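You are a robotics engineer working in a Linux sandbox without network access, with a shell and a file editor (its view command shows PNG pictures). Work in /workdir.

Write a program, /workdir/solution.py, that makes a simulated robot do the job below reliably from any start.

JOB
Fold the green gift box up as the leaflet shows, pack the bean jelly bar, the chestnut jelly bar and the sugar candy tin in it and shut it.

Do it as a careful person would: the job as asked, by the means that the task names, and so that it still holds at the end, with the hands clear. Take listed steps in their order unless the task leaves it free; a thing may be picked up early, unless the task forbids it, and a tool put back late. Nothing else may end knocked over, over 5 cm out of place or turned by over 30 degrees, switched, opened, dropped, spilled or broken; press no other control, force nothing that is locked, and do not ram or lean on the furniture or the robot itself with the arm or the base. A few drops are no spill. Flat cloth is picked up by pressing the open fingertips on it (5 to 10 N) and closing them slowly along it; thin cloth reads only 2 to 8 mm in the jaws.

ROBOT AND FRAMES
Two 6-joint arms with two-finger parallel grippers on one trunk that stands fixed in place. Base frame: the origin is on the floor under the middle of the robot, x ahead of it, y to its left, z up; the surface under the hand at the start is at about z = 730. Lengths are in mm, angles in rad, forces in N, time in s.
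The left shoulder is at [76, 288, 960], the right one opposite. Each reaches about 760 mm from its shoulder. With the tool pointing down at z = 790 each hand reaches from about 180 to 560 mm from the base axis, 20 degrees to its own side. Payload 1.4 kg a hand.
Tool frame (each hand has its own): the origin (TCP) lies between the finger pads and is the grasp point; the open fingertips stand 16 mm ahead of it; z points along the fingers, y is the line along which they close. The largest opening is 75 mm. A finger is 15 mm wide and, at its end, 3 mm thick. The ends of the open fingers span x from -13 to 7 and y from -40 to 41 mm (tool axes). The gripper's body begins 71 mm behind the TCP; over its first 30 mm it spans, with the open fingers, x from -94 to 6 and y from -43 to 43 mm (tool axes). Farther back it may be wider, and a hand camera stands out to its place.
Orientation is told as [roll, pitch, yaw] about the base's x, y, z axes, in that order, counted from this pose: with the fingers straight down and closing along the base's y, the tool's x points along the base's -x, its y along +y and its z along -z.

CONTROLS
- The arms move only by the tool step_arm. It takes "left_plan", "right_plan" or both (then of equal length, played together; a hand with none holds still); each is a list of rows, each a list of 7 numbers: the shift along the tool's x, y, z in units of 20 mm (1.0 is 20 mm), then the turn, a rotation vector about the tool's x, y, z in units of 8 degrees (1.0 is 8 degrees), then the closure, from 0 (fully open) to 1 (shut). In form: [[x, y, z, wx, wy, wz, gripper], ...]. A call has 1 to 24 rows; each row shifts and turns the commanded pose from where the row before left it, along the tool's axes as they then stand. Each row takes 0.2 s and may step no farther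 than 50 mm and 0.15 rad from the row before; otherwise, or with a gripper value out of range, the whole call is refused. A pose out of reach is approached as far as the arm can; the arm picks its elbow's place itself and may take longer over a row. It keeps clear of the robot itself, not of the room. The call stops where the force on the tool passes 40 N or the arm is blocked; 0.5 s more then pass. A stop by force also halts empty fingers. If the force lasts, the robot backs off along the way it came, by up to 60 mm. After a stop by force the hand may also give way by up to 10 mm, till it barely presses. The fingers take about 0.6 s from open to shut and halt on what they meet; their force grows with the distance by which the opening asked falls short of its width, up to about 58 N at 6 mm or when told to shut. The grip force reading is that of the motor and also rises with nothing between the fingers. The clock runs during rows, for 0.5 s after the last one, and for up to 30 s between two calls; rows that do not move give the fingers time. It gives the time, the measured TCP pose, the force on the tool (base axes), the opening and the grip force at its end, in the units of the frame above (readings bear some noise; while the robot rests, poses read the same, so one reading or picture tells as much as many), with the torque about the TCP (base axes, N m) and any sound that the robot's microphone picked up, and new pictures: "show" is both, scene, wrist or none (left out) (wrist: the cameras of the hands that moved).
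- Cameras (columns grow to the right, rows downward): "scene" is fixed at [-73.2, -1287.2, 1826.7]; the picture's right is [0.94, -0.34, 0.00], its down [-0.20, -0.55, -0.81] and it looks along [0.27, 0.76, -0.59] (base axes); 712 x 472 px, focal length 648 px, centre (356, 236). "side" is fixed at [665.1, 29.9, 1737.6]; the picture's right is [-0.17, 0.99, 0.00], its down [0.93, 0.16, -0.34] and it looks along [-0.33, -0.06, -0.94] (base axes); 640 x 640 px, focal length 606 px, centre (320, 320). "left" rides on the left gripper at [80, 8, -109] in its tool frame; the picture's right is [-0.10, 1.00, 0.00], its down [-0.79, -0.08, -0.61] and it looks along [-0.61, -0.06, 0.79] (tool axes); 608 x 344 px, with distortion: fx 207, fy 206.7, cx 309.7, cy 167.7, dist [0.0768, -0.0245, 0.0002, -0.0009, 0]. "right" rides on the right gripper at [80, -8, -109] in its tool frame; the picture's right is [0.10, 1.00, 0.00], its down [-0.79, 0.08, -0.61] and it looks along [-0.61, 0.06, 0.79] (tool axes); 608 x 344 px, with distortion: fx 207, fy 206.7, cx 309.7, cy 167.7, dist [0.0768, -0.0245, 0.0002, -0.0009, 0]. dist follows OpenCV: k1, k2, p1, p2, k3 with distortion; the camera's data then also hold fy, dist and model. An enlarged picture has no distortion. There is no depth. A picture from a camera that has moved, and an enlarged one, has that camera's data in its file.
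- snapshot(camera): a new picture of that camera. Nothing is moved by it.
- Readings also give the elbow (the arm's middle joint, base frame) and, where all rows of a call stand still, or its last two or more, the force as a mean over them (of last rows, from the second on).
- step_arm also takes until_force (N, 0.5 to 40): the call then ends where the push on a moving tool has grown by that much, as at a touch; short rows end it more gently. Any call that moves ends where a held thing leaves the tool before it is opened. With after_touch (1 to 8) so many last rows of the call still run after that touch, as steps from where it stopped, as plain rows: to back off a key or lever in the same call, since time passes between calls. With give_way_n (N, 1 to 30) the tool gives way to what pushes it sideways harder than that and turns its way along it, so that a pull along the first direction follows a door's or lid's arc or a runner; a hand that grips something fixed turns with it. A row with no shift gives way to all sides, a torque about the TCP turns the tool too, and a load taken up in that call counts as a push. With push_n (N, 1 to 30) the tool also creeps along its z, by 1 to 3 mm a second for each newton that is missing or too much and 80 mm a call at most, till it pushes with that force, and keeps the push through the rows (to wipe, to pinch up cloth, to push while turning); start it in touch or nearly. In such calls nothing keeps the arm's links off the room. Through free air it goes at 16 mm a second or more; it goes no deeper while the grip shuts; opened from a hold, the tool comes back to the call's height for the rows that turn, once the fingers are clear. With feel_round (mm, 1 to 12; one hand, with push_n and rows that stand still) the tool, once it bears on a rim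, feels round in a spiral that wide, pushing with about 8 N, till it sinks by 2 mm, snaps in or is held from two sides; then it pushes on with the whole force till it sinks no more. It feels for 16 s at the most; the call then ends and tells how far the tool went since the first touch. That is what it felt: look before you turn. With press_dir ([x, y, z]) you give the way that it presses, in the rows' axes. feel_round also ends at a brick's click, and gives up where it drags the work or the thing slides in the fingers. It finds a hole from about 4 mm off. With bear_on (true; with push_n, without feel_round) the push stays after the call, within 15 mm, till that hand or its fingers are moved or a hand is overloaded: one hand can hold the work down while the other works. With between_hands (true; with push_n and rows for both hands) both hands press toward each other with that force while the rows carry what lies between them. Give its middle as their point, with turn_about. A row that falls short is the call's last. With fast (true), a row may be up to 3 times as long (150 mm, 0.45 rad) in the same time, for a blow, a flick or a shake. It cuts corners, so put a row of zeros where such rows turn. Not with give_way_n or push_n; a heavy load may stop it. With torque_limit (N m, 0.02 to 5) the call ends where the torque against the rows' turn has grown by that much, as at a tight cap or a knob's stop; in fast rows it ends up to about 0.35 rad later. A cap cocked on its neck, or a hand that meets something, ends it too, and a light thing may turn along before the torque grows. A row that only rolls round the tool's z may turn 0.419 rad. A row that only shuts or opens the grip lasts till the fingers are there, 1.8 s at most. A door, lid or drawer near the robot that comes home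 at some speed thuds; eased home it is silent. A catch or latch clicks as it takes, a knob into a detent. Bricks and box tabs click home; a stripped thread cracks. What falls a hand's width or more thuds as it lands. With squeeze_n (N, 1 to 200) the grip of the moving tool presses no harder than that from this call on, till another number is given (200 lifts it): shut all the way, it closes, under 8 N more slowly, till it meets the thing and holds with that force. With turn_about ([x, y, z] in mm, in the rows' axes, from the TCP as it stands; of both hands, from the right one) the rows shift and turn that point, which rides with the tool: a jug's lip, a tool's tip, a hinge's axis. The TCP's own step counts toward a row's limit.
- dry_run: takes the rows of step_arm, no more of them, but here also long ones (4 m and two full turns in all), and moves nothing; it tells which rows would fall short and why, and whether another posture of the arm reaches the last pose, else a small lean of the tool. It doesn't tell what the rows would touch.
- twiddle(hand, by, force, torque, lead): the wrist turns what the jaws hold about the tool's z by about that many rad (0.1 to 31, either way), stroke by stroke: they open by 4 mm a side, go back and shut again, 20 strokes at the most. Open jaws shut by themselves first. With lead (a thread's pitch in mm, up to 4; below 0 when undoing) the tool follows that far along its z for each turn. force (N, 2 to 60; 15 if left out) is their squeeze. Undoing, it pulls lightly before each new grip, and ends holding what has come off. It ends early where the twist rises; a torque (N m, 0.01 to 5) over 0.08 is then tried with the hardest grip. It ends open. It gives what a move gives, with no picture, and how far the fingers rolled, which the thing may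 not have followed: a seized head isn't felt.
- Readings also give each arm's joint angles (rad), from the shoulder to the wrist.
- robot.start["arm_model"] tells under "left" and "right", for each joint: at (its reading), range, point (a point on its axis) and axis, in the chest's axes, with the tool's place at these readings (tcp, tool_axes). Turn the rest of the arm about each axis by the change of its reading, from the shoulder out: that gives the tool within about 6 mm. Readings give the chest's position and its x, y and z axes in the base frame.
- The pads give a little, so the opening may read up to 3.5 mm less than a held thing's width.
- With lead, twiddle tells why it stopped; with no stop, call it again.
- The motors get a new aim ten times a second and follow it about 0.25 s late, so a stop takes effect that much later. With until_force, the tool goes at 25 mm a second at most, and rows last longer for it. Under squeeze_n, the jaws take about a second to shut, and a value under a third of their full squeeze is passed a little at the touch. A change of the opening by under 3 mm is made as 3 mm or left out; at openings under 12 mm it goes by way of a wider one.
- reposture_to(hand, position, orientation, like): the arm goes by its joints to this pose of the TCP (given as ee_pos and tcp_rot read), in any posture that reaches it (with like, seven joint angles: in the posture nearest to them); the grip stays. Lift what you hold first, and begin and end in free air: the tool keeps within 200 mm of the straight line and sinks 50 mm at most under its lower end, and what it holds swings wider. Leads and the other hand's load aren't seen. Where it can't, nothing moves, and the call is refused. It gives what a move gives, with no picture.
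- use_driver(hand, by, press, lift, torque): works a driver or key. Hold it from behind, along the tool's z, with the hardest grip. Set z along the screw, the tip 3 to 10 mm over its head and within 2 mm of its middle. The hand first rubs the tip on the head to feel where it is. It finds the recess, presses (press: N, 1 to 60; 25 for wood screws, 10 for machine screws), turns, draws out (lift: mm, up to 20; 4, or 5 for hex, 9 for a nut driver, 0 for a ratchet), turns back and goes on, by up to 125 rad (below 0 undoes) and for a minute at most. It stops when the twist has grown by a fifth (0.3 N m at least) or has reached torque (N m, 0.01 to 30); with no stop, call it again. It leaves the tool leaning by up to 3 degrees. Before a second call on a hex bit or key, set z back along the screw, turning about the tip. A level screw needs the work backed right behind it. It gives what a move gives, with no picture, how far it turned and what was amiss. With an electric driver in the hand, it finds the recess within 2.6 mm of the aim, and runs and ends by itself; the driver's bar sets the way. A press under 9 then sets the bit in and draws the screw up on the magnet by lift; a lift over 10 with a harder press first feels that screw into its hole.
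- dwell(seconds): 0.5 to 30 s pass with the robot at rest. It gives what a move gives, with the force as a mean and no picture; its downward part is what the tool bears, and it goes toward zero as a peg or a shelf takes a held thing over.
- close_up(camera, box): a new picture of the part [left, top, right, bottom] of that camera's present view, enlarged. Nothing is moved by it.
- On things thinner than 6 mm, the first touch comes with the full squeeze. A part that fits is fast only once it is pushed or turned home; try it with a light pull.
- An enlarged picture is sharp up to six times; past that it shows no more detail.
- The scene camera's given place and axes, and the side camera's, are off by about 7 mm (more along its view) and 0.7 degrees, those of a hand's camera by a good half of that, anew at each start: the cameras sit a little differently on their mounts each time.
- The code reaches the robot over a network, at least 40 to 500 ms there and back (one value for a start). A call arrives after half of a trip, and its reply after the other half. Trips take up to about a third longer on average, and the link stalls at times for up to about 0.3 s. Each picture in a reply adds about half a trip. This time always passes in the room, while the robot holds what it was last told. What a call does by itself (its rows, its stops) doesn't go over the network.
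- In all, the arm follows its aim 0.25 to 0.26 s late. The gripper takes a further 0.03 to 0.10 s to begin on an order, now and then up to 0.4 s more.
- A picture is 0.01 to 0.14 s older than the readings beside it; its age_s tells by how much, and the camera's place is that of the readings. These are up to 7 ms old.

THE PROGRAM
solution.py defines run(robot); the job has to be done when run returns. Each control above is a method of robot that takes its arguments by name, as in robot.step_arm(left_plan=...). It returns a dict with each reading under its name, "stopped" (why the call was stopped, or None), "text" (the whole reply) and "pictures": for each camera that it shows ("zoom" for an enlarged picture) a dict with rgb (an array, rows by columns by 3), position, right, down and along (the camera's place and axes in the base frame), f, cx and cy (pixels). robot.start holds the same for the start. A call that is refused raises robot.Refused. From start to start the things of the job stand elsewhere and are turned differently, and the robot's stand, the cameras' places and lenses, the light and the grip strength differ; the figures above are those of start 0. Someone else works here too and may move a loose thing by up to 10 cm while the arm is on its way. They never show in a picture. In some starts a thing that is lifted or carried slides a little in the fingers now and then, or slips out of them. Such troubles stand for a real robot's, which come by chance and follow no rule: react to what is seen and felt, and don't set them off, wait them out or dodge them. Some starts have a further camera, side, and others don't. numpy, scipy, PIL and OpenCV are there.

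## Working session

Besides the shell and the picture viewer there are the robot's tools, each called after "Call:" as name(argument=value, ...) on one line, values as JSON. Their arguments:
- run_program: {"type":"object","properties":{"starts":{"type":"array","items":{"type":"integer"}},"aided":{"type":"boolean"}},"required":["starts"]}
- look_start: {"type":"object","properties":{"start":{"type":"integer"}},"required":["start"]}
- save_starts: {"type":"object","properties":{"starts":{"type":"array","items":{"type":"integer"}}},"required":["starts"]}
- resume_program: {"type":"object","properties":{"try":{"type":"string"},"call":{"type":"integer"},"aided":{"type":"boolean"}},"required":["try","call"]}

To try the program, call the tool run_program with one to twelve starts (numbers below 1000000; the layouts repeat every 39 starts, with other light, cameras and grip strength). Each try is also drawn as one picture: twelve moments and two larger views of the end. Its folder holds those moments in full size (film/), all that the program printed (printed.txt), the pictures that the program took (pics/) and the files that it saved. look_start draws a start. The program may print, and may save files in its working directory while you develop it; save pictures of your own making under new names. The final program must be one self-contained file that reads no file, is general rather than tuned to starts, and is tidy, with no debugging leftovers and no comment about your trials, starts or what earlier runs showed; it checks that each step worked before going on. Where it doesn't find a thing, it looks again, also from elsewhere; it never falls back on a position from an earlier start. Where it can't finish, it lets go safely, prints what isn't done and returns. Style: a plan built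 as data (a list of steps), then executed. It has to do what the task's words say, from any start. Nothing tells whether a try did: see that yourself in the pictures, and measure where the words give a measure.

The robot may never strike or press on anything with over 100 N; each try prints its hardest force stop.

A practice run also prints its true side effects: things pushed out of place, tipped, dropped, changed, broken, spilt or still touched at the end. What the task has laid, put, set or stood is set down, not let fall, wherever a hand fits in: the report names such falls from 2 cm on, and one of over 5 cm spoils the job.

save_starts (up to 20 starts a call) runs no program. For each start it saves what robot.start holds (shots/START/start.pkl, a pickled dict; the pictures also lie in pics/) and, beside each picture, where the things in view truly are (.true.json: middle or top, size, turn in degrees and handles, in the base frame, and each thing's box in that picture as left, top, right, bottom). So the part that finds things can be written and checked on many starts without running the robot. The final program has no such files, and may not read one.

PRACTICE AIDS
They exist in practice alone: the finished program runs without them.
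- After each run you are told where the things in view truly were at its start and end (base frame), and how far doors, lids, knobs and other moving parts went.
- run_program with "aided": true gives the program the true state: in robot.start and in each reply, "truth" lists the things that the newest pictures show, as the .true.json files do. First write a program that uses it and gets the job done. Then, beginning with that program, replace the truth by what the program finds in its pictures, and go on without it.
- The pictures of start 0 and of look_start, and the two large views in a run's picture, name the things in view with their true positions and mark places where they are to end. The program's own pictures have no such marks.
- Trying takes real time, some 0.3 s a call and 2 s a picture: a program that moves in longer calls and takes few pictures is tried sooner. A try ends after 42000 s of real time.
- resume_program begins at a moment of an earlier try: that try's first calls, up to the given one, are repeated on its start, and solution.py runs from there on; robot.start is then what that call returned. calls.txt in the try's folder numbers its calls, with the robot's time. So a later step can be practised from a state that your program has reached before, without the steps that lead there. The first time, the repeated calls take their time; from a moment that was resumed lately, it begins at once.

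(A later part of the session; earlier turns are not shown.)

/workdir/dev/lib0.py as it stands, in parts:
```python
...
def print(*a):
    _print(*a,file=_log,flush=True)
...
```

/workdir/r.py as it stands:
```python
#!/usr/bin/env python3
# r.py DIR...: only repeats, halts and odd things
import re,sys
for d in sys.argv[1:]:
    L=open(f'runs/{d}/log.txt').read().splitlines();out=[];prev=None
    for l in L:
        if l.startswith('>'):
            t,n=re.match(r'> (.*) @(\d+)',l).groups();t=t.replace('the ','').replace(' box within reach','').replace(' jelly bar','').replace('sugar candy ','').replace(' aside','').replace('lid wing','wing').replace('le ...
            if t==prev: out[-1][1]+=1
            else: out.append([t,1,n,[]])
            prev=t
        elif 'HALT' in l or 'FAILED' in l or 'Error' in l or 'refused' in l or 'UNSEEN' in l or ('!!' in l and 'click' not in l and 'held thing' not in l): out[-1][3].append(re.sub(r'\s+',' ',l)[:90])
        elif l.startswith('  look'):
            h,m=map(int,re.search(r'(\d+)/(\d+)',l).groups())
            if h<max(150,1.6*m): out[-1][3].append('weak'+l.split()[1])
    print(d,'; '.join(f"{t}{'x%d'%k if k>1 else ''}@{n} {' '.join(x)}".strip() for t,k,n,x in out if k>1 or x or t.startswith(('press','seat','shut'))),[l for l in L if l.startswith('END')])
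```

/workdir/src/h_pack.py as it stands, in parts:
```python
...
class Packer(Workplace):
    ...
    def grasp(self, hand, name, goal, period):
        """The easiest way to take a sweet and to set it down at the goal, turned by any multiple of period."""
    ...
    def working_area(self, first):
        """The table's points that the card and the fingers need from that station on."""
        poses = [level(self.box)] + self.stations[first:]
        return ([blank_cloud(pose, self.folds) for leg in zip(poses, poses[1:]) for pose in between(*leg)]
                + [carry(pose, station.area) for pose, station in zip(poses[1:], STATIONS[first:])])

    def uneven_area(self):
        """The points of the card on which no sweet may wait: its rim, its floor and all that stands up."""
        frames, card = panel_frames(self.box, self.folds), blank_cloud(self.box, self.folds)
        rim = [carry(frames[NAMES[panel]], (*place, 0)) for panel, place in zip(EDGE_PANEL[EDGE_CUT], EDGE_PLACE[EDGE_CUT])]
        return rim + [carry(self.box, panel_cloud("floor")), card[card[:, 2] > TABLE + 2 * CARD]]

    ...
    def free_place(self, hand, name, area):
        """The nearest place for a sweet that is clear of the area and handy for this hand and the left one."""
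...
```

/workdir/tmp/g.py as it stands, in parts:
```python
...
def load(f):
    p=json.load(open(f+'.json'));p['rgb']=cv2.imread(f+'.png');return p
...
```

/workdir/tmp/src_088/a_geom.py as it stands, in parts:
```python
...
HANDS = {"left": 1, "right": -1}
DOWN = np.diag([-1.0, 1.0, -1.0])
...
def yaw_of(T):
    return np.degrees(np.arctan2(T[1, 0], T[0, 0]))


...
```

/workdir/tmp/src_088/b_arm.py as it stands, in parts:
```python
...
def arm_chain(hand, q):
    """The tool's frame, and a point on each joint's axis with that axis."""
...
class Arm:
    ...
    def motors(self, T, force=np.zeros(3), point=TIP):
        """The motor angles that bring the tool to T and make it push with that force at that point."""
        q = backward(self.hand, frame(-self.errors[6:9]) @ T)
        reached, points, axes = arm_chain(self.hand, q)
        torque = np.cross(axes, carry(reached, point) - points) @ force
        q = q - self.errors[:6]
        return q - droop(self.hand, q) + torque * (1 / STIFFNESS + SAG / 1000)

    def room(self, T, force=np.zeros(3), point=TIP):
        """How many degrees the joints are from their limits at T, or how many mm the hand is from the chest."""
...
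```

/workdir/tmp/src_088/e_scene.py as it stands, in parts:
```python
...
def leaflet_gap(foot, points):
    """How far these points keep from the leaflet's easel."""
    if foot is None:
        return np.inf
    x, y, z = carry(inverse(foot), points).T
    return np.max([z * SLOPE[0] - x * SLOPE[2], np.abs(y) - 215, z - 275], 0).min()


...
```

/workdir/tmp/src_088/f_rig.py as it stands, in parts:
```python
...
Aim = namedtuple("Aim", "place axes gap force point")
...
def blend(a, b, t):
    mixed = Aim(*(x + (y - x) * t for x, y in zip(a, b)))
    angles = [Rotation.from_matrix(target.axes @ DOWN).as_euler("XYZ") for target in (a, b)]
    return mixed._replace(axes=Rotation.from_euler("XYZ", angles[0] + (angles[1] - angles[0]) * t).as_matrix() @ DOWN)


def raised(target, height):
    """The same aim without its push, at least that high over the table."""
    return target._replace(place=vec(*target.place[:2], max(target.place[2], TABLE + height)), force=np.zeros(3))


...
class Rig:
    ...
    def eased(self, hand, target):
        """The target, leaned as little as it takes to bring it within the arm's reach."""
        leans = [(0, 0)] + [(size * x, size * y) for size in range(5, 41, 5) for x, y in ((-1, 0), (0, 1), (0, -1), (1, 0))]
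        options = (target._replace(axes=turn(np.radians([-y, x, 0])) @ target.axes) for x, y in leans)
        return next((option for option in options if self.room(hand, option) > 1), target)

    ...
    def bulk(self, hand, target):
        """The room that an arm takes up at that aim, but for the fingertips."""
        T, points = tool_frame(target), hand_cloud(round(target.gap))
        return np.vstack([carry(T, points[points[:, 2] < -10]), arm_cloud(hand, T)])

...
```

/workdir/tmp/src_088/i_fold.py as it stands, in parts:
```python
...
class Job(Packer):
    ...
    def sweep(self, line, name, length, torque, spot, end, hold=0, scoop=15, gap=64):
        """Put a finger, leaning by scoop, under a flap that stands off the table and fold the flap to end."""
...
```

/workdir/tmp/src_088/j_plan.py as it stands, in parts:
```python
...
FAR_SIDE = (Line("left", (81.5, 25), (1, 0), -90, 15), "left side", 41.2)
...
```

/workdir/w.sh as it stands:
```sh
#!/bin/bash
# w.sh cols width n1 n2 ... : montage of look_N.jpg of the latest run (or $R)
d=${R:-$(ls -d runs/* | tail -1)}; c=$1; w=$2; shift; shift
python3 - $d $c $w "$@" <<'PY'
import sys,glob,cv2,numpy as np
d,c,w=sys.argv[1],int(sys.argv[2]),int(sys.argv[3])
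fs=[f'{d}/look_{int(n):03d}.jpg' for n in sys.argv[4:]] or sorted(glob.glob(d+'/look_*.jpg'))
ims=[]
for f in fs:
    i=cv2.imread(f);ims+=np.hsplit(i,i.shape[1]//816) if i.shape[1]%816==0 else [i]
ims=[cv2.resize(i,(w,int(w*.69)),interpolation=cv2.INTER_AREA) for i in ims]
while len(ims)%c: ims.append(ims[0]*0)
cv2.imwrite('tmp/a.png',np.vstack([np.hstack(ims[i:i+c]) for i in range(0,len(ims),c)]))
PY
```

```bash
cd /workdir; ./r.py $(ls runs | grep ^088) | cut -c1-260; grep -h "^  sweet 2[0-9] " runs/0[78]*/log.txt | awk '{print $3,$4,$5,$6}' | tr -d '[]' | sort -k2 -n | awk '{printf "%s %s %s; ", $1,$2,$3}' | cut -c1-1500
```

```text
088_start39 set bean@26  HALT 31 the bean jelly bar is not where it was; set tinx2@55; layx3@77; shut box@417; press lid home@447 ['END @457 t1334']
088_start41 set tinx2@36  HALT 41 the sugar candy tin is not in the jaws  HALT 47 the sugar candy tin is not where it was; set tin@72  !! 73 right hand out of reach, approached as far as the arm can: row 14 (row 14: the arm   HALT 73 a pose was out of reach; s
088_start42 set tin@46  HALT 51 the sugar candy tin is not where it was; set tinx2@55; layx3@76; shut box@391; press lid home@421 ['END @431 t1154']
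088_start49 set tinx3@45  HALT 50 the sugar candy tin is not in the jaws; layx7@74; shut box@421; press lid home@449 ['END @459 t1194']
088_start55 set bean@26  HALT 31 the bean jelly bar is not where it was; set beanx2@53  !! 58 the left forearm leant on something, up to 5 N  !! 59 the left forearm leant on something, up to 16 N  !! 59 stopped in row 5 (left hand): the arm was blocked; the co
088_start57 layx4@46; seat tabs@247; fold Rwingx2@301; pack chestnut@391  sweet 405 chest UNSEEN; shut box@424; press lid home@454 ['END @464 t1397']
088_start59 set tinx2@45; layx4@67; shut box@412; press lid home@440 ['END @450 t1193']
088_start60 set tinx2@45; layx2@68; loosen Lsidex3@84; shut box@494; press lid home@522 ['END @532 t1574']
bean 192. 271.; bean 192. 271.; bean 193. 270.; bean 193. 271.; bean 193. 272.; bean 194. 270.; chest 216. 100.; chest 216. 101.; chest 216. 101.; sugar 221. -102.; bean 226. 303.; bean 226. 303.; bean 226. 303.; bean 226. 303.; bean 227. 146.; bean 227. 303.; bean 228. 147.; bean 228. 302.; bean 228. 302.; bean 228. 303.; bean 228. 303.; bean 229. 147.; bean 229. 148.; bean 237. 276.; bean 238. 276.; bean 238. 276.; bean 238. 276.; bean 239. 276.; bean 240. 276.; bean 240. 276.; bean 240. 276.; sugar 245. -331.; sugar 246. -148.; sugar 246. -331.; sugar 246. -331.; sugar 247. -149.; sugar 247. -149.; sugar 247. -150.; chest 256. 231.; chest 258. 235.; sugar 263. -147.; sugar 264. -147.; sugar 275. -142.; bean 276. 188.; sugar 276. -141.; bean 277. 186.; bean 277. 189.; bean 278. 187.; chest 282. 45.; bean 290. 18.; bean 291. 18.; bean 292. 16.; sugar 300. -340.; sugar 301. -340.; chest 304. 263.; chest 305. 262.; chest 305. 262.; chest 307. 264.; sugar 307. -317.; bean 309. 373.; bean 309. 373.; sugar 310. -154.; sugar 310. -166.; sugar 311.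 -152.; chest 313. 319.; sugar 313. -152.; sugar 314. -152.; bean 327. 123.; bean 329. 119.; bean 329. 119.; bean 329. 121.; bean 335. 322.; sugar 339. -217.; sugar 339. -217.; sugar 339. -217.; sugar 339. -217.; sugar 339. -217.; sugar 340. -254.; sugar 340. -254.; bean 341. 79.; sugar 341. -217.; sugar 341. -217.; bean 346. 322.; bean 346. 322.; chest 360. 347.; chest 362. 347.; chest 362. 347.; chest 363. 349.; sugar 366. -163.; sugar 
```

```bash
cd /workdir; grep -v '^      \.' runs/088_start55/log.txt | sed -n 1,45p | cut -c1-220; echo ------; grep -v '^      \.' runs/088_start60/log.txt | sed -n 1,60p | cut -c1-200; echo; grep -v '^      \.' runs/088_start49/log.txt | sed -n 1,50p | cut -c1-200
```

```text
> find the box @0 t0
  sweet 26 bean  [228. 303.] 150 bench [235. 166.] (array([-13.,   1.]), 1, 0, 739.0)
  sweet 26 chest [388. 358.] 10 bench [338.  32.] (array([-13.,  -1.]), 1, 0, 739.0)
  sweet 26 sugar [ 339. -217.] 105 bench [-223. -104.] (array([-11.,   1.]), 89, 0, 739.0)
  table 138.0 -298.0 leaflet (array([460., 380.]), -4) box [311.  28.] -18 stations [array([386. , -37.8]), array([418.,  92.]), array([398. ,  69.5])] [array([228., 303.]), array([388., 358.]), array([ 339., -217.])]
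> set the bean jelly bar aside @26 t49
   HALT 31 the bean jelly bar is not where it was
> find the bean jelly bar @33 t66
  sweet 53 bean  [198. 252.] 149 bench [177. 178.] (array([-14.,   4.]), -1, 0, 739.0)
> set the bean jelly bar aside @53 t113
  sweet 55 bean  [199. 248.] 150 bench [174. 177.] (array([-13.,   0.]), 0, 0, 739.0)
   !! 58 the left forearm leant on something, up to 5 N
   !! 59 the left forearm leant on something, up to 16 N
   !! 59 stopped in row 5 (left hand): the arm was blocked; the commanded pose is now the measured one
   HALT 59 stopped in row 5 (left hand): the arm was blocked; the commanded pose is now the measured one
> set the bean jelly bar aside @62 t138
   HALT 66 the bean jelly bar is not where it was
> find the bean jelly bar @68 t149
  sweet 73 bean  [300. 297.] 0 bench [252.  96.] (array([-12.,   6.]), 1, 0, 739.0)
> set the sugar candy tin aside @73 t159
  sweet 75 sugar [ 341. -218.] 15 bench [-224. -106.] (array([-9., -0.]), -1, 0, 739.0)
  sweet 82 sugar [418.  -3.] 100 bench [   4. -111.] (array([-10.,   3.]), -81, 0, 742.0)
> set the sugar candy tin aside @82 t181
  sweet 85 sugar [418.  -6.] 119 bench [   2. -112.] (array([-10.,   0.]), -62, 0, 742.0)
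  sweet 93 sugar [293. 365.] 103 bench [314. 124.] (array([-13.,   4.]), -79, 0, 739.0)
> lay the box within reach @93 t212
  look 101 549/11 [373. -35.] -62 d[-10.   2.]0 t0 RW4(-0)
> lay the box within reach @101 t230
  look 109 544/8 [385. -40.] -74 d[-11.   1.]-0 t0 RW4(0)
> loosen the left side @109 t245
   dry ['8, 9 ']
  look 120 591/16 [387. -39.] -74 d[-11.   2.]0 t0 LS11 RW4(0)
> fold the left side @120 t279
   !! 121 stopped in row 20 (left hand): the arm was blocked (hand on something outside); the commanded pose is now the measured one
   HALT 121 stopped in row 20 (left hand): the arm was blocked (hand on something outside); the commanded pose is now the measured one
  look 128 591/17 [391. -38.] -76 d[-11.   1.]-0 t0 LS12 RW4(0)
> fold the left side @128 t298
  look 149 575/16 [392. -38.] -76 d[-10.   1.]0 t0 LS84 RW4(0)
> loosen the right side @149 t354
  look 162 584/27 [394. -38.] -77 d[-11.   1.]-0 t0 LS84 RS15 RW12
> fold the right side @162 t390
  look 187 753/68 [395. -38.] -77 d[-10.   0.]0 t0 LS84 RS86 RFE-11 RBE-10 RW12
> fold the left front ear @187 t452
  look 197 751/63 [394. -37.] -77 d[-11.   1.]0 t0 LS76 LFE89 RS87 RFE-11 RBE-11 RW14
> fold the right front ear @197 t486
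------
> find the box @0 t0
  sweet 26 bean  [370. 218.] 82 bench [211.  94.] (array([-1.,  2.]), 0, 0, 739.0)
  sweet 26 chest [459. 170.] 91 bench [191.  -5.] (array([3., 5.]), -1, 0, 739.0)
  sweet 26 sugar [ 221. -102.] 87 bench [-139.  143.] (array([-3.,  3.]), -18, 0, 739.0)
  table 146.0 -350.0 leaflet (array([532., 308.]), -4) box [398. -11.] -17 stations [array([372.9, -37.8]), array([404.9,  92. ]), array([418.,  92.])] [array([370., 218.]), array([459., 170.]), array
> set the bean jelly bar aside @26 t56
  sweet 29 bean  [371. 219.] 82 bench [212.  93.] (array([0., 3.]), 0, 0, 739.0)
  sweet 36 bean  [328. 306.] 0 bench [282. 160.] (array([-0.,  4.]), 0, 0, 739.0)
> set the chestnut jelly bar aside @36 t90
  sweet 38 chest [455. 167.] 92 bench [187.  -2.] (array([-1.,  2.]), 0, 0, 739.0)
  sweet 45 chest [432. 313.] 0 bench [320.  62.] (array([0., 4.]), 0, 0, 739.0)
> set the sugar candy tin aside @45 t116
  sweet 48 sugar [ 222. -102.] 133 bench [-139.  141.] (array([-2.,  3.]), 28, 0, 739.0)
  sweet 50 sugar [ 222. -102.] 102 bench [-138.  141.] (array([-2.,  3.]), -3, 0, 739.0)
  sweet 57 sugar [298.   8.] 56 bench [-11. 101.] (array([-2.,  3.]), -8, 0, 742.0)
> set the sugar candy tin aside @57 t150
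  sweet 60 sugar [301.   6.] 31 bench [-12.  98.] (array([1., 1.]), -33, 0, 742.0)
  sweet 68 sugar [304. 377.] 93 bench [343. 204.] (array([0., 4.]), 31, 0, 739.0)
> lay the box within reach @68 t183
  look 76 569/7 [383. -53.] -63 d[-2.  1.]0 t0 
> lay the box within reach @76 t202
  look 84 555/10 [379. -40.] -72 d[-1.  1.]0 t0 
> loosen the left side @84 t220
  look 94 603/10 [381. -41.] -71 d[-1.  1.]0 t0 
> loosen the left side @94 t254
  look 104 595/13 [383. -42.] -70 d[-1.  1.]0 t0 
> loosen the left side @104 t289
  look 114 597/15 [385. -44.] -68 d[-1.  1.]-0 t0 
> lay the box within reach @114 t324
  look 122 546/6 [374. -41.] -74 d[-1.  1.]0 t0 
> loosen the left side @122 t341
  look 132 597/16 [375. -40.] -74 d[-2.  1.]0 t0 LS12
> fold the left side @132 t375
  look 157 596/17 [376. -39.] -74 d[-1.  1.]0 t0 LS86 LFE-8 LBE-8
> loosen the right side @157 t442
  look 170 592/21 [376. -38.] -74 d[-1.  1.]0 t0 LS85 LFE-8 LBE-7 RS14
> fold the right side @170 t482
  look 195 680/101 [377. -38.] -74 d[-1.  1.]0 t0 LS86 LFE-7 LBE-7 RS86 RFE-10 RBE-9
> fold the left front ear @195 t552
  look 205 731/73 [377. -38.] -74 d[-1.  1.]0 t0 LS76 LFE88 LBE-7 RS86 RFE-10 RBE-10
> fold the right front ear @205 t589
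  look 215 751/72 [378. -38.] -74 d[-0.  1.]0 t0 LS76 LFE88 LBE-7 RS83 RFE85 RBE-10
> fold the left back ear @215 t624
  look 225 771/93 [378. -38.] -74 d[-0.  1.]0 t0 LS79 LFE88 LBE92 RS83 RFE85 RBE-10
> fold the right back ear @225 t659
  look 235 786/90 [378. -37.] -74 d[-0.  2.]0 t0 LS79 LFE88 LBE92 RS81 RFE85 RBE93
> loosen the front wall @235 t694
  look 248 819/100 [376. -40.] -75 d[-1.  1.]0 t0 FW10 LS79 LFE88 LBE92 RS87 RFE85 RBE94
> fold the left side @248 t730
  look 257 735/169 [376. -40.] -74 d[-1.  1.]1 t0 FW10 LS86 LFE87 LBE91 RS87 RFE85 RBE95
> roll the front wall in @257 t757
   !! 263 stopped in row 23 (left hand): the held thing left the tool; the commanded pose is now the measured one
  look 295 646/113 [417. -29.] -75 d[0. 1.]0 t0 FW90 WT50(76) IW50(103) LS90 LFE87 LBE92 RS89 RFE120(90) RBE94
> lay the box within reach @295 t872
  look 305 644/105 [374. -36.] -75 d[-1.  2.]1 t0 FW90 WT48(76) IW48(103) LS89 LFE87 LBE92 RS90 RFE120(90) RBE95
> roll the front wall in @305 t901
   !! 324 heard: click, click
  look 331 608/117 [375. -43.] -74 d[-1.  1.]-0 t0 FW89 WT50(84) IW50(95) LS89 LFE87 LBE92 RS90 RFE120(90) RBE94
> lay the box within reach @331 t989
  look 341 591/142 [401.  91.] -103 d[-1.  3.]-0 t0 FW89 WT90(84) IW90(95) LS90 LFE90 LBE91 RS90 RFE90 RBE95

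> find the box @0 t0
  sweet 26 bean  [510. 286.] 97 bench [-224.  -11.] (array([11.,  2.]), -1, 0, 739.0)
  sweet 26 chest [604. 258.] 74 bench [-206.   85.] (array([12., -0.]), 0, 0, 739.0)
  sweet 26 sugar [ 520. -166.] 99 bench [224.  52.] (array([11.,  0.]), -22, 0, 739.0)
  table 354.0 -298.0 leaflet (array([724., 356.]), -12) box [495.  63.] 173 stations [array([412.,  76.]), array([421.6,  92. ]), array([421.6,  92. ])] [array([510., 286.]), array([604., 258.]), arra
> set the bean jelly bar aside @26 t48
  sweet 29 bean  [508. 284.] 98 bench [-221.  -12.] (array([9., 0.]), 0, 0, 739.0)
  sweet 36 bean  [502. 365.] 0 bench [-301.  -28.] (array([9., 2.]), 0, 0, 739.0)
> set the chestnut jelly bar aside @36 t78
  sweet 38 chest [602. 259.] 74 bench [-207.   83.] (array([10.,  1.]), 0, 0, 739.0)
  sweet 45 chest [489. 453.] 120 bench [-386.  -52.] (array([8., 4.]), 0, 0, 739.0)
> set the sugar candy tin aside @45 t102
  sweet 48 sugar [ 518. -168.] 3 bench [226.  51.] (array([15.,  0.]), 62, 0, 739.0)
   HALT 50 the sugar candy tin is not in the jaws
> set the sugar candy tin aside @52 t126
  sweet 54 sugar [ 465. -181.] 1 bench [245.  -1.] (array([12., -2.]), 58, 0, 739.0)
  sweet 56 sugar [ 465. -180.] 104 bench [245.  -1.] (array([12., -1.]), -19, 0, 739.0)
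  sweet 63 sugar [394.  33.] -2 bench [ 41. -97.] (array([10.,  0.]), 70, 0, 742.0)
> set the sugar candy tin aside @63 t152
  sweet 66 sugar [394.  33.] 29 bench [ 42. -96.] (array([10., -0.]), -79, 0, 742.0)
  sweet 74 sugar [392. 325.] 90 bench [-248. -133.] (array([10.,  2.]), -20, 0, 739.0)
> lay the box within reach @74 t182
  look 82 488/12 [486.  71.] -155 d[8. 0.]0 t0 
> lay the box within reach @82 t200
  look 90 543/9 [497.  81.] -138 d[ 8. -1.]0 t0 
> lay the box within reach @90 t216
  look 98 612/16 [466.  92.] -107 d[ 8. -0.]1 t0 
> lay the box within reach @98 t233
  look 106 593/12 [438.  81.] -89 d[ 8. -1.]-0 t0 
> lay the box within reach @106 t251
  look 114 571/18 [426.  77.] -84 d[ 9. -2.]0 t0 
> lay the box within reach @114 t266
  look 122 561/14 [420.  77.] -81 d[ 8. -2.]-0 t0 
> lay the box within reach @122 t280
  look 130 554/14 [417.  77.] -79 d[ 8. -1.]-0 t0 
> loosen the left side @130 t295
  look 140 582/20 [417.  77.] -79 d[ 8. -1.]-0 t0 LS12
> fold the left side @140 t326
  look 165 565/15 [417.  78.] -79 d[ 8. -1.]0 t0 LS85
> fold the right side @165 t387
  look 185 635/153 [418.  78.] -79 d[ 9. -1.]0 t0 LS85 RS84
> fold the left front ear @185 t443
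  look 195 576/44 [417.  79.] -78 d[ 8. -0.]1 t0 LS78 LFE87 RS83
> fold the right front ear @195 t478
  look 205 629/44 [417.  79.] -78 d[ 8. -0.]1 t0 LS78 LFE87 RS77 RFE87
> fold the left back ear @205 t510
  look 215 679/61 [418.  78.] -79 d[ 8. -1.]0 t0 LS69 LFE87 LBE87 RS77 RFE87
> fold the right back ear @215 t545
  look 225 713/63 [418.  78.] -79 d[ 8. -1.]0 t0 LS69 LFE87 LBE87 RS78 RFE87 RBE91
> loosen the front wall @225 t576
```

```bash
cd /workdir; grep -l "robot's body\|leant on" runs/0[78]*/log.txt; grep -h "robot's body\|leant on" runs/0[78]*/log.txt | grep -v "start41" | cut -c1-170 | head -50; grep "bean  \[19[0-9]" runs/0[78]*/log.txt | head
```

```text
runs/070_start7/log.txt
runs/071_start0/log.txt
runs/071_start9/log.txt
runs/072_start11/log.txt
runs/072_start3/log.txt
runs/073_start2/log.txt
runs/073_start4/log.txt
runs/074_start16/log.txt
runs/074_start4/log.txt
runs/075_start6/log.txt
runs/076_start14/log.txt
runs/076_start15/log.txt
runs/079_start11/log.txt
runs/079_start2/log.txt
runs/088_start41/log.txt
runs/088_start55/log.txt
   !! 108 right hand out of reach, approached as far as the arm can: row 9 (row 9: the arm would meet the robot's body; short by 7.0 mm and 0.017 rad)
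   !! 256 right hand out of reach, approached as far as the arm can: row 8 (row 8: the arm would meet the robot's body; short by 6.0 mm and 0.017 rad)
   !! 128 the right forearm leant on something, up to 11 N
   !! 558 right hand out of reach, approached as far as the arm can: row 8 (row 8: the arm would meet the robot's body; short by 18.0 mm and 0.07 rad)
   !! 273 left hand out of reach, approached as far as the arm can: row 9 (row 9: the arm would meet the robot's body; short by 3.0 mm and 0.017 rad)
   !! 336 the right forearm leant on something, up to 4 N
   !! 92 right hand out of reach, approached as far as the arm can: row 8 (row 8: the arm would meet the robot's body; short by 7.0 mm and 0.017 rad)
   !! 205 left hand out of reach, approached as far as the arm can: row 7 (row 7: the arm would meet the robot's body; short by 4.0 mm and 0.017 rad)
   !! 98 right hand out of reach, approached as far as the arm can: row 10 (row 10: the arm would meet the robot's body; short by 4.0 mm and 0.017 rad)
   !! 155 right hand out of reach, approached as far as the arm can: row 8 (row 8: the arm would meet the robot's body; short by 10.0 mm and 0.035 rad)
   !! 108 right hand out of reach, approached as far as the arm can: row 9 (row 9: the arm would meet the robot's body; short by 8.0 mm and 0.035 rad)
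   !! 111 right hand out of reach, approached as far as the arm can: row 11 (row 11: the arm would meet the robot's body; short by 4.0 mm and 0.017 rad)
   !! 266 right hand out of reach, approached as far as the arm can: row 8 (row 8: the arm would meet the robot's body; short by 6.0 mm and 0.017 rad)
   !! 128 right hand out of reach, approached as far as the arm can: row 9 (row 9: the arm would meet the robot's body; short by 5.0 mm and 0.017 rad)
   !! 288 right hand out of reach, approached as far as the arm can: row 9 (row 9: the arm would meet the robot's body; short by 4.0 mm and 0.017 rad)
   !! 129 the right forearm leant on something, up to 40 N
   !! 150 the right forearm leant on something, up to 30 N
   !! 137 right hand out of reach, approached as far as the arm can: row 18 (row 18: the arm would meet the robot's body; short by 5.0 mm and 0.035 rad)
   !! 139 stopped (right hand): the arm was blocked (hand on the robot's body); the commanded pose is now the measured one
   !! 140 right hand out of reach, approached as far as the arm can: row 4 (row 4: the arm would meet the robot's body; short by 13.0 mm and 0.035 rad)
   !! 168 left hand out of reach, approached as far as the arm can: row 10 (row 10: the arm would meet the robot's body; short by 4.0 mm and 0.017 rad)
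   !! 170 left hand out of reach, approached as far as the arm can: row 1 (row 1: the arm would meet the robot's body; short by 4.0 mm and 0.017 rad)
   !! 171 left hand out of reach, approached as far as the arm can: row 3 (row 3: the arm would meet the robot's body; short by 3.0 mm and 0.017 rad)
   !! 172 left hand out of reach, approached as far as the arm can: row 2 (row 2: the arm would meet the robot's body; short by 3.0 mm and 0.017 rad)
   !! 173 left hand out of reach, approached as far as the arm can: row 2 (row 2: the arm would meet the robot's body; short by 4.0 mm and 0.017 rad)
   !! 174 left hand out of reach, approached as far as the arm can: row 2 (row 2: the arm would meet the robot's body; short by 3.0 mm and 0.017 rad)
   !! 175 left hand out of reach, approached as far as the arm can: row 2 (row 2: the arm would meet the robot's body; short by 4.0 mm and 0.017 rad)
   !! 176 left hand out of reach, approached as far as the arm can: row 2 (row 2: the arm would meet the robot's body; short by 4.0 mm and 0.017 rad)
   !! 177 left hand out of reach, approached as far as the arm can: row 2 (row 2: the arm would meet the robot's body; short by 4.0 mm and 0.017 rad)
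   !! 178 left hand out of reach, approached as far as the arm can: row 2 (row 2: the arm would meet the robot's body; short by 41.0 mm and 0.122 rad)
   !! 127 left hand out of reach, approached as far as the arm can: row 9 (row 9: the arm would meet the robot's body; short by 9.0 mm and 0.035 rad)
   !! 129 left hand out of reach, approached as far as the arm can: row 1 (row 1: the arm would meet the robot's body; short by 4.0 mm and 0.017 rad)
   !! 130 left hand out of reach, approached as far as the arm can: row 2 (row 2: the arm would meet the robot's body; short by 3.0 mm and 0.017 rad)
   !! 131 left hand out of reach, approached as far as the arm can: row 2 (row 2: the arm would meet the robot's body; short by 3.0 mm and 0.017 rad)
   !! 132 left hand out of reach, approached as far as the arm can: row 2 (row 2: the arm would meet the robot's body; short by 3.0 mm and 0.017 rad)
   !! 133 left hand out of reach, approached as far as the arm can: row 2 (row 2: the arm would meet the robot's body; short by 3.0 mm and 0.017 rad)
   !! 134 left hand out of reach, approached as far as the arm can: row 2 (row 2: the arm would meet the robot's body; short by 4.0 mm and 0.017 rad)
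   !! 135 left hand out of reach, approached as far as the arm can: row 2 (row 2: the arm would meet the robot's body; short by 3.0 mm and 0.017 rad)
   !! 136 left hand out of reach, approached as far as the arm can: row 2 (row 2: the arm would meet the robot's body; short by 3.0 mm and 0.017 rad)
   !! 137 left hand out of reach, approached as far as the arm can: row 2 (row 2: the arm would meet the robot's body; short by 46.0 mm and 0.14 rad)
   !! 219 left hand out of reach, approached as far as the arm can: row 8 (row 8: the arm would meet the robot's body; short by 6.0 mm and 0.017 rad)
   !! 73 right hand out of reach, approached as far as the arm can: row 14 (row 14: the arm would meet the robot's body; short by 17.0 mm and 0.105 rad)
   !! 100 right hand out of reach, approached as far as the arm can: row 10 (row 10: the arm would meet the robot's body; short by 7.0 mm and 0.017 rad)
   !! 101 right hand out of reach, approached as far as the arm can: row 2 (row 2: the arm would meet the robot's body; short by 3.0 mm and 0.0 rad)
   !! 102 stopped (right hand): the arm was blocked (hand on the robot's body); the commanded pose is now the measured one
   !! 110 right hand out of reach, approached as far as the arm can: row 2 (row 2: the arm would meet the robot's body; short by 5.0 mm and 0.035 rad)
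   !! 111 right hand out of reach, approached as far as the arm can: row 2 (row 2: the arm would meet the robot's body; short by 6.0 mm and 0.035 rad)
   !! 143 right hand out of reach, approached as far as the arm can: row 14 (row 14: the arm would meet the robot's body; short by 21.0 mm and 0.105 rad)
   !! 184 right hand out of reach, approached as far as the arm can: row 13 (row 13: the arm would meet the robot's body; short by 19.0 mm and 0.105 rad)
   !! 211 right hand out of reach, approached as far as the arm can: row 11 (row 11: the arm would meet the robot's body; short by 13.0 mm and 0.052 rad)
runs/072_start9/log.txt:  sweet 26 bean  [194. 270.] 156 bench [251.  44.] (array([-17.,  -4.]), 1, 0, 739.0)
runs/072_start9/log.txt:  sweet 29 bean  [193. 271.] 155 bench [252.  45.] (array([-18.,  -3.]), 0, 0, 739.0)
runs/072_start9/log.txt:  sweet 40 bean  [193. 271.] 154 bench [252.  44.] (array([-18.,  -3.]), -1, 0, 739.0)
runs/073_start9/log.txt:  sweet 26 bean  [193. 270.] 156 bench [251.  44.] (array([-18.,  -4.]), 1, 0, 739.0)
runs/073_start9/log.txt:  sweet 29 bean  [192. 271.] 155 bench [252.  45.] (array([-19.,  -3.]), 0, 0, 739.0)
runs/073_start9/log.txt:  sweet 40 bean  [193. 271.] 155 bench [252.  45.] (array([-18.,  -3.]), 0, 0, 739.0)
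runs/087_start48/log.txt:  sweet 26 bean  [193. 272.] 155 bench [251.  43.] (array([-18.,  -2.]), 0, 0, 739.0)
runs/087_start48/log.txt:  sweet 29 bean  [192. 271.] 154 bench [251.  44.] (array([-19.,  -3.]), -1, 0, 739.0)
runs/088_start55/log.txt:  sweet 53 bean  [198. 252.] 149 bench [177. 178.] (array([-14.,   4.]), -1, 0, 739.0)
runs/088_start55/log.txt:  sweet 55 bean  [199. 248.] 150 bench [174. 177.] (array([-13.,   0.]), 0, 0, 739.0)
```

```bash
cd /workdir; sed -n '/^> set the bean jelly bar aside @53/,/^> find the bean jelly bar @68/p' runs/088_start55/log.txt | cut -c1-200; sed -n '/^> loosen the left side @109/,/look 128/p' runs/088_start55/log.txt | cut -c1-250; ls runs/088_start55/film; awk '$4!="dry_run"{k++} (k>=56&&k<=60)||(k>=120&&k<=122){print k,$0}' runs/088_start55/calls.txt | cut -c1-200; cat runs/088_start55/printed.txt | tail -5; cat dev/mock.py
```

```text
> set the bean jelly bar aside @53 t113
  sweet 55 bean  [199. 248.] 150 bench [174. 177.] (array([-13.,   0.]), 0, 0, 739.0)
      . 56 l at [-158.  176.    5.] aim [-160.  176.    5.] f[0. 0. 0.] F[0. 1. 0.] g64
      . 57 l at [-159.  176.    4.] aim [-160.  176.    5.] f[0. 0. 0.] F[ 0.  0. -0.] g30
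   !! 58 the left forearm leant on something, up to 5 N
      . 58 l at [-80. 253.  19.] aim [-82. 252.  18.] f[0. 0. 0.] F[-1. -1.  1.] g30
   !! 59 the left forearm leant on something, up to 16 N
   !! 59 stopped in row 5 (left hand): the arm was blocked; the commanded pose is now the measured one
   HALT 59 stopped in row 5 (left hand): the arm was blocked; the commanded pose is now the measured one
      . 60 l at [-75. 256.  68.] aim [-75. 255.  70.] f[0. 0. 0.] F[-1.  1. -1.] g40 | r at [ 118. -274.  190.] aim [ 119. -273.  190.] f[0. 0. 0.] F[0. 1. 1.] g75
> set the bean jelly bar aside @62 t138
   HALT 66 the bean jelly bar is not where it was
      . 67 l at [-159.  177.  115.] aim [-159.  177.  115.] f[0. 0. 0.] F[ 1.  0. -1.] g74 | r at [ 121. -273.  190.] aim [ 121. -273.  190.] f[0. 0. 0.] F[1. 1. 0.] g75
> find the bean jelly bar @68 t149
> loosen the left side @109 t245
   dry ['8, 9 ']
      . 111 l at [-15. 105.  -3.] aim [-12. 107.   4.] f[  0.   0. -12.] F[ 3.  3. 13.] g0
      . 112 r at [  14. -118.    5.] aim [  12. -123.    0.] f[ 0.  7. -3.] F[ 1. -8.  5.] g63 | l at [-15. 101.  -4.] aim [-12. 107.   4.] f[  0.  -4. -12.] F[ 4.  7. 14.] g0
      . 114 r at [ 14. -59. 145.] aim [ 12. -62. 148.] f[ 0.  6. -4.] F[ 2. -7.  3.] g63 | l at [-13. 104.  -2.] aim [-12. 107.   4.] f[  0.  -3. -12.] F[-2. -1. 12.] g0
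      . 115 r at [  12. -137.   59.] aim [  12. -135.   60.] f[0. 0. 0.] F[-0.  2. -1.] g63 | l at [-15. 105.  -2.] aim [-12. 107.   4.] f[  0.   0. -12.] F[-2. -2. 12.] g0
      . 116 l at [-10. 108.  22.] aim [-12. 107.  18.] f[0. 0. 0.] F[-3. -4.  1.] g0
  look 120 591/16 [387. -39.] -74 d[-11.   2.]0 t0 LS11 RW4(0)
> fold the left side @120 t279
   !! 121 stopped in row 20 (left hand): the arm was blocked (hand on something outside); the commanded pose is now the measured one
   HALT 121 stopped in row 20 (left hand): the arm was blocked (hand on something outside); the commanded pose is now the measured one
      . 122 l at [ -9. 117.  52.] aim [ -2. 124.  70.] f[0. 0. 0.] F[ 6.  6. -1.] g73 | r at [25. -1. 70.] aim [25. -1. 70.] f[0. 0. 0.] F[-0.  0. -0.] g10
  look 128 591/17 [391. -38.] -76 d[-11.   1.]-0 t0 LS12 RW4(0)
00_0s.png
01_44s.png
02_101s.png
03_153s.png
04_223s.png
05_318s.png
06_496s.png
07_685s.png
08_849s.png
09_994s.png
10_1230s.png
11_1401s.png
56 78 121.3 s step_arm
57 79 126.2 s step_arm
58 80 130.2 s step_arm
59 81 131.7 s step_arm
60 82 134.3 s step_arm
60 83 134.5 s dry_run
120 161 278.9 s snapshot
120 162 280.2 s dry_run
120 163 280.3 s dry_run
121 164 285.4 s step_arm
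122 165 288.5 s step_arm
122 166 288.6 s dry_run
# offline kinematic check of the whole plan: mock.py START [first stage] [last] [front=..]
import os,sys,pickle,glob,time
exec(''.join(open(f).read() for f in sorted(glob.glob('/workdir/src/[a-y]_*.py'))))
def skeleton(hand,q):
    p=arm_chain(hand,q)[1];return np.vstack([np.linspace(p[2],p[3],12),np.linspace(p[3],p[4],4)])
def balls(hand,q):
    _,(_,sh,el,cu,wr,_),ax=arm_chain(hand,q)
    b=[(*c,48) for e in (sh,cu) for c in np.linspace(el,e,20)]+[(*el,60)]+[(*c,31) for c in np.linspace(wr,wr+68*ax[4],6)]
    return np.array(b)
def exact(A,B):
    (Pa,Ba),(Pb,Bb)=A,B
    return min((cKDTree(Pa).query(Pb)[0].min(),'HH'),((cKDTree(Pa).query(Bb[:,:3])[0]-Bb[:,3]).min(),'HA'),((cKDTree(Pb).query(Ba[:,:3])[0]-Ba[:,3]).min(),'AH'),((np.linalg.norm(Ba[:,None,:3]-Bb[:,:3],axis=2)-Ba[:,None,3]-Bb[:,3]).min(),'AA'))
np.set_printoptions(precision=0,suppress=True,linewidth=200)
S=int(sys.argv[1]);opt=dict(a.split('=') for a in sys.argv[2:])
box,front,right,leaflet,sweets=pickle.load(open('/workdir/tmp/scenes.pkl','rb'))[S];front=float(opt.get('front',front))
msg={};ENV=[[],[]]
def worst(k,v,*x):
    if v<msg.get(k,(1e9,))[0]: msg[k]=(round(v),*x)
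class Mock:
    class Refused(Exception): pass
    start=pickle.load(open(f'/workdir/shots/{S}/start.pkl','rb'));t=0;g=dict(left=75,right=75);name=None
    def rep(s):
        r=dict(t=s.t,text='t:'+' click'*('roll' in step.title),stopped=None)
        for h in HANDS:
            a=job.rig.aims[h];T=forward(h,job.rig.arms[h].motors(tool_frame(a)))
            r.update({h+'_ee_pos':T[:3,3],h+'_tcp_rot':Rotation.from_matrix(T[:3,:3]@DOWN).as_euler('xyz'),h+'_grip_width':max(a.gap,SWEETS[s.name].width if s.name else 9*('roll' in step.title)),h+'_contact_force':-a.force,h+'_joint angles':[0]*7})
        return r
    def step_arm(s,**kw):
        n=len(kw.get('left_plan') or kw['right_plan']);assert n<=24;s.t+=.2*n+.7;rig=job.rig
        sw=[carry(p,SWEETS[k].shape) for k,p in job.sweets.items() if k!=s.name];tree=cKDTree(np.vstack(sw))
        for t in np.linspace(.1,1,8):
            C={};SK={};EX={}
            for h in HANDS:
                a=TR[h][min(len(TR[h])-1,int(t*len(TR[h])))] if h+'_plan' in kw else rig.aims[h]
                T=tool_frame(a);P=carry(T,hand_cloud(round(a.gap)));q=rig.arms[h].motors(T,a.force,a.point)
                if rig.room(h,a)<-1: worst(h[0]+'q',rig.room(h,a),np.degrees(q),a.place)
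                z=P[hand_cloud(round(a.gap))[:,2]<-30][:,2].min()-730
                if z<10: worst(h[0]+'table',z)
                C[h]=rig.bulk(h,a);EX[h]=(P[hand_cloud(round(a.gap))[:,2]<-10],balls(h,backward(h,T)));SK[h]=skeleton(h,q)
                if (d:=leaflet_gap(leaflet,np.vstack([P,C[h]])))<15: worst(h[0]+'leaf',d)
                if (d:=tree.query(P)[0].min())<(3 if s.name else 10): worst(h[0]+'sweet',d)
                if s.name:
                    B=blank_cloud(job.box,job.folds);B=B[B[:,2]>738]
                    if len(B) and (d:=cKDTree(B).query(P)[0].min())<5: worst(h[0]+'card',d,a.place)
                elif k>1 and 'lay' not in step.title: ENV[k>5].append(carry(inverse(job.box),np.vstack([P,C[h]])))
            if (d:=cKDTree(SK['left']).query(SK['right'])[0].min())<150: worst('skel',d)
            d,kind=exact(EX['left'],EX['right'])
            if d<int(opt.get('d',16)): worst('exact',d,kind)
        rig.aims.update({h:TR[h][-1] for h in HANDS if h+'_plan' in kw})
        return s.rep()
    def dry_run(s,**kw): assert len({len(v) for v in kw.values()})==1 and all(len(v)<=24 for v in kw.values());return dict(text='')
    def dwell(s,seconds): s.t+=seconds;return s.rep()
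    def reposture_to(s,**kw): return s.rep()
TR={};_rows=Rig.rows
def rows(self,hand,targets): TR[hand]=targets;return _rows(self,hand,targets)
Rig.rows=rows
_eased=Rig.eased
def eased(self,h,a):
    b=_eased(self,h,a);d=np.degrees(np.linalg.norm(rotvec(a.axes.T@b.axes)))
    if d>6 and a.place[2]<790 and not m.name: worst(h[0]+'eased',-d,np.degrees(self.arms[h].motors(tool_frame(a))),carry(tool_frame(a),HAND_RIM)[:,0].min().round())
    return b
Rig.eased=eased
_post=Rig.postures
def post(self,h,place,force,obs):
    r=_post(self,h,place,force,obs);d=cKDTree(obs).query(self.bulk(h,r[0]))[0].min()
    if d<8 or 'p' in opt: msg['pin']=(h[0],round(d),round(self.room(h,r[0])),np.degrees(Rotation.from_matrix(r[0].axes@DOWN).as_euler('XYZ')),len(r))
    return r
Rig.postures=post
def _look(self,hands,guesses=()):
    t=step.title;n=t.split('the ')[-1]
    if t.startswith('loosen'): self.folds[n]=6 if n=='back wall' else 13
    if t.startswith('fold'): self.folds[n]={'lid flap':65,'back wall':38}.get(n,95 if 'wing' in n else 85 if 'back ear' in n and k<5 else 87);self.folds['lid']=6*(n=='back wall')
    if t.startswith('shut'): self.folds.update(CLOSED[0])
    if t.startswith('roll'): self.folds.update(ROLLED[0])
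Job.look=_look
_fe=Packer.fetch;_re=Packer.release;_ap=Packer.approach;KEEP={}
def approach(self,hand,name,*a): KEEP.update(self.sweets);return _ap(self,hand,name,*a)
def fetch(self,hand,name,g):
    m.name=name;p=_fe(self,hand,name,g);E=lambda a:np.degrees(Rotation.from_matrix(a.axes@DOWN).as_euler('XYZ'))
    msg['mv']=(hand[0],self.sweets[name][:2,3],round(wrap(yaw_of(self.sweets[name]),180)),E(g.take),round(g.take.gap),'>',g.put.place-(0,0,734.5),E(g.put),round(g.put.gap),'h',round(max(v.place[2] for v in p)-734.5));return p
def release(self,*a): _re(self,*a);m.name=None
def notice(self,*a):
    for n,p in KEEP.items(): self.sweets.setdefault(n,p)
Packer.approach,Packer.fetch,Packer.release,Packer.notice=approach,fetch,release,notice;Rig.view=lambda *a:0
m=Mock();job=Job(m);step=PLAN[0][0];k=0
job.box,job.front,job.right,job.leaflet,job.sweets,job.in_sight=box,front,right,leaflet,sweets,True
job.stations=[job.settled(s) for s in STATIONS];job.park(*HANDS)
print('==',S,'front',front,'stations',[p[:2,3] for p in job.stations])
_take=take
def take(job,st):
    global step
    step=st;msg.clear();t=time.process_time();_take(job,st)
    if 'mv' not in opt: msg.pop('mv',0)
    if msg or 'v' in opt: print(f'{st.title[:22]:22} t{m.t:.0f} cpu{time.process_time()-t:.0f}',str(msg).replace('array','').replace("'",'').replace('.','').replace(', ',' ').replace('  ',' ').replace(',)',')').replace('([','[').replace('])',']'))
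for k,stage in enumerate(PLAN):
    if k>int(opt.get('last',99)): break
    f=complete(job,stage)
    if f: print('FAILED',f.title);break
print('t',round(m.t));pickle.dump([np.vstack(e) for e in ENV if e],open(f'/workdir/tmp/env{S}.pkl','wb'))
```

```bash
cd /workdir; cat > dev/ckl.py <<'EOF'
import os,sys,pickle,glob,time
exec(''.join(open(f).read() for f in sorted(glob.glob('/workdir/src/[a-y]_*.py'))))
np.set_printoptions(precision=0,suppress=True,linewidth=200)
class R0:
    class Refused(Exception): pass
    def dry_run(s,**k): return dict(text='')
def loadck(d,n):
    N,rig,dd=pickle.load(open(f'/workdir/runs/{d}/ck_{n:03d}.pkl','rb'))
    sp=R0();sp.start=dict(rig['reply'],pictures={h:dict(position=[0,0,0],right=[1,0,0],down=[0,1,0],along=[0,0,1]) for h in HANDS})
    job=Job(sp);job.__dict__.update(dd)
    for h,a in rig.pop('arms').items(): job.rig.arms[h].__dict__.update(a)
    rig['aims']={h:Aim(*a) for h,a in rig['aims'].items()};job.rig.__dict__.update(rig)
    return job
E=lambda a:np.degrees(Rotation.from_matrix(a.axes@DOWN).as_euler('XYZ'))
def desc(job,h,a):
    q=job.rig.motors(h,a);p=arm_chain(h,q)[1]
    return f"place {a.place} E {E(a)} q {np.degrees(q)} elbow {p[2]} cuff {p[3]} wrist {p[4]} room {job.rig.room(h,a):.0f} leaf {leaflet_gap(job.leaflet,job.rig.bulk(h,a)):.0f}"
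EOF
cat > dev/t1.py <<'EOF'
exec(open('dev/ckl.py').read())
job=loadck('088_start55',53);n='bean jelly bar'
g=job.grasp('left',n,job.free_place('left',n,job.working_area(0)),30)
print(desc(job,'left',g.take));print(desc(job,'left',g.put));print(job.leaflet[:3,3],job.rig.arms['left'].errors[6:9],np.degrees(job.rig.arms['left'].errors[:6]))
job=loadck('088_start41',72);n='sugar candy tin'
g=job.grasp('right',n,job.free_place('right',n,job.uneven_area()),30)
print(desc(job,'right',g.take));print(desc(job,'right',raised(g.take,65)));print(desc(job,'right',job.rig.eased('right',raised(g.take,65))));print(job.rig.arms['right'].errors[6:9],np.degrees(job.rig.arms['right'].errors[:6]))
EOF
python3 dev/t1.py; python3 - <<'EOF'
import cv2,numpy as np
ims=[cv2.imread(f'/workdir/runs/088_start55/film/{f}') for f in ('02_101s.png','03_153s.png','05_318s.png','04_223s.png')]
print(ims[0].shape)
cv2.imwrite('/workdir/tmp/a.png',np.vstack([np.hstack(ims[:2]),np.hstack(ims[2:])]))
EOF
```

```text
place [215. 249. 734.] E [  6.  32. -13.] q [-15.  45. 118.  46.  -3.   3.] elbow [ 259.  245. 1147.] cuff [382. 211. 929.] wrist [348. 220. 865.] room 6 leaf 49
place [314. 293. 734.] E [-0. 28.  0.] q [-2. 52. 96. 56. -0.  1.] elbow [ 289.  293. 1122.] cuff [468. 287. 945.] wrist [438. 288. 877.] room 28 leaf -19
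[460. 380. 730.] [ 7.  2. -4.] [ 0. -0.  0.  4. -0.  1.]
place [ 193. -228.  734.] E [-29.  22.  81.] q [ 41.  47. 118.  55.  -6.  34.] elbow [ 221. -160. 1140.] cuff [311. -82. 918.] wrist [ 275. -113.  862.] room 2 leaf 220
place [ 193. -228.  795.] E [-29.  22.  81.] q [ 41.  36. 119.  66.  -6.  34.] elbow [ 191. -186. 1175.] cuff [311. -82. 979.] wrist [ 275. -113.  922.] room 2 leaf 250
place [ 193. -228.  795.] E [-29.  22.  81.] q [ 41.  36. 119.  66.  -6.  34.] elbow [ 191. -186. 1175.] cuff [311. -82. 979.] wrist [ 275. -113.  922.] room 2 leaf 250
[-10.  -1.   1.] [ 0.  0. -0. -4.  1. -2.]
(400, 640, 3)
```

View /workdir/tmp/a.png

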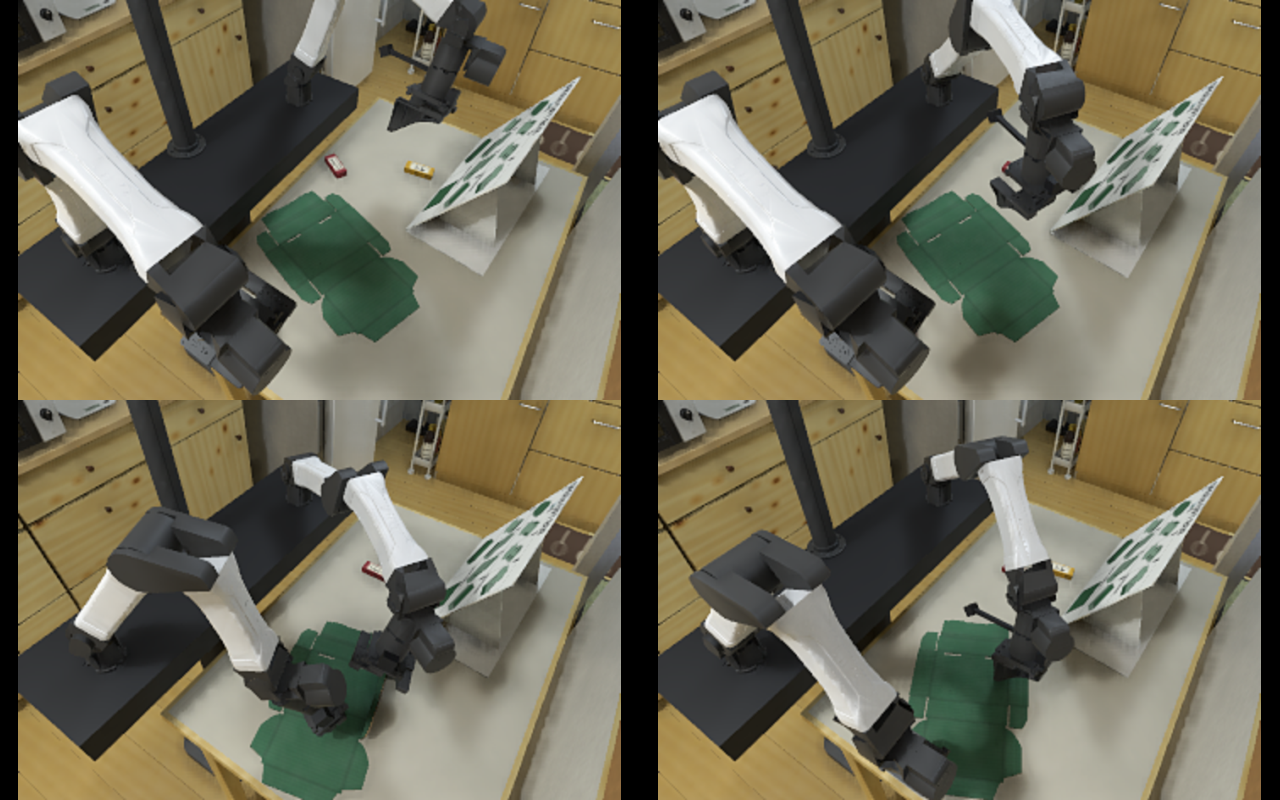

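```bash
cd /workdir; cat > dev/t1.py <<'EOF'
exec(open('dev/ckl.py').read())
for d,n in (('088_start55',120),('088_start55',128)):
    job=loadck(d,n)
    class Stop(Exception): pass
    def mv(speed,options=None,**paths):
        for h,p in paths.items():
            p=[job.rig.aims[h]]+p
            print(h)
            for a,b in zip(p,p[1:]): print('   ',b.place,E(b),[round(leaflet_gap(job.leaflet,job.rig.bulk(h,blend(a,b,t)))) for t in (.25,.5,.75,1)])
        raise Stop
    job.move=mv
    _cl=job.rig.clearance
    def cl(p): r=_cl(p);print('clear',r);return r
    job.rig.clearance=cl
    try: job.sweep(*FAR_SIDE,135,(0,-25),148,8)
    except Stop: pass
    print(job.leaflet[:3,3],yaw_of(job.leaflet))
EOF
python3 dev/t1.py; ls shots/16; python3 - <<'EOF'
import json,glob
for f in glob.glob('/workdir/shots/16/pics/*scene*.true.json')+glob.glob('/workdir/shots/16/*scene*.true.json'):
    d=json.load(open(f)); d=d if isinstance(d,list) else d.get('things',d)
    for t in d:
        if 'leaf' in t['name']: print(t)
EOF
```

```text
clear 30
left
    [350.  30. 830.] [-15. -22.  -3.] [122, 122, 122, 122]
    [429.  26. 818.] [-17.  -6. -37.] [94, 84, 84, 77]
    [508.  22. 805.] [-19.   5. -74.] [79, 85, 72, 45]
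    [508.  22. 744.] [-19.  10. -72.] [37, 29, 21, 17]
right
    [ 350. -120.  885.] [14. 10. -1.] [239, 239, 239, 239]
    [372. -92. 845.] [ 23.  -5. -13.] [243, 246, 246, 246]
    [394. -63. 805.] [ 31. -19. -25.] [244, 242, 240, 233]
    [394. -63. 747.] [ 31. -19. -25.] [233, 233, 233, 233]
[460. 380. 730.] -4.0
clear 30
left
    [350.  31. 830.] [-15. -22.  -3.] [122, 122, 122, 122]
    [432.  25. 818.] [-16.  -8. -39.] [94, 85, 84, 77]
    [514.  18. 805.] [-18.   6. -76.] [82, 89, 65, 36]
    [514.  18. 744.] [-18.   6. -76.] [29, 23, 20, 17]
right
    [ 350. -119.  885.] [14. 10. -1.] [239, 239, 239, 239]
    [374. -91. 845.] [ 23.  -5. -13.] [243, 245, 245, 245]
    [397. -62. 805.] [ 31. -19. -25.] [243, 241, 238, 231]
    [397. -62. 747.] [ 31. -19. -25.] [231, 231, 231, 231]
[460. 380. 730.] -4.0
pics
start.pkl
```

```bash
cd /workdir; ls shots/16/pics; python3 - <<'EOF'
import json,glob,gzip,pickle
for f in glob.glob('/workdir/shots/16/pics/*.true.json')[:3]:
    d=json.load(open(f)); 
    d=d if isinstance(d,list) else list(d.values())[-1]
    for t in d:
        if 'leaf' in str(t): print(t)
b,v,tr,*_=pickle.load(gzip.open('/workdir/runs/088_start55/v_120.pkl'))
print([t for n,t in tr.items() if 'leaf' in n])
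EOF
R=runs/088_start55 ./w.sh 1 1300 120 128
```

```text
000_left.json
000_left.png
000_left.true.json
000_right.json
000_right.png
000_right.true.json
000_scene.json
000_scene.png
000_scene.true.json
000_side.json
000_side.png
000_side.true.json
[{'name': 'gift box leaflet', 'centre': [578.0, 367.0, 863.0], 'size': [420.0, 193.0, 265.0], 'yaw': -94.0, 'tilt': 0, 'foot_top_z': [730.0, 995.0]}]
```

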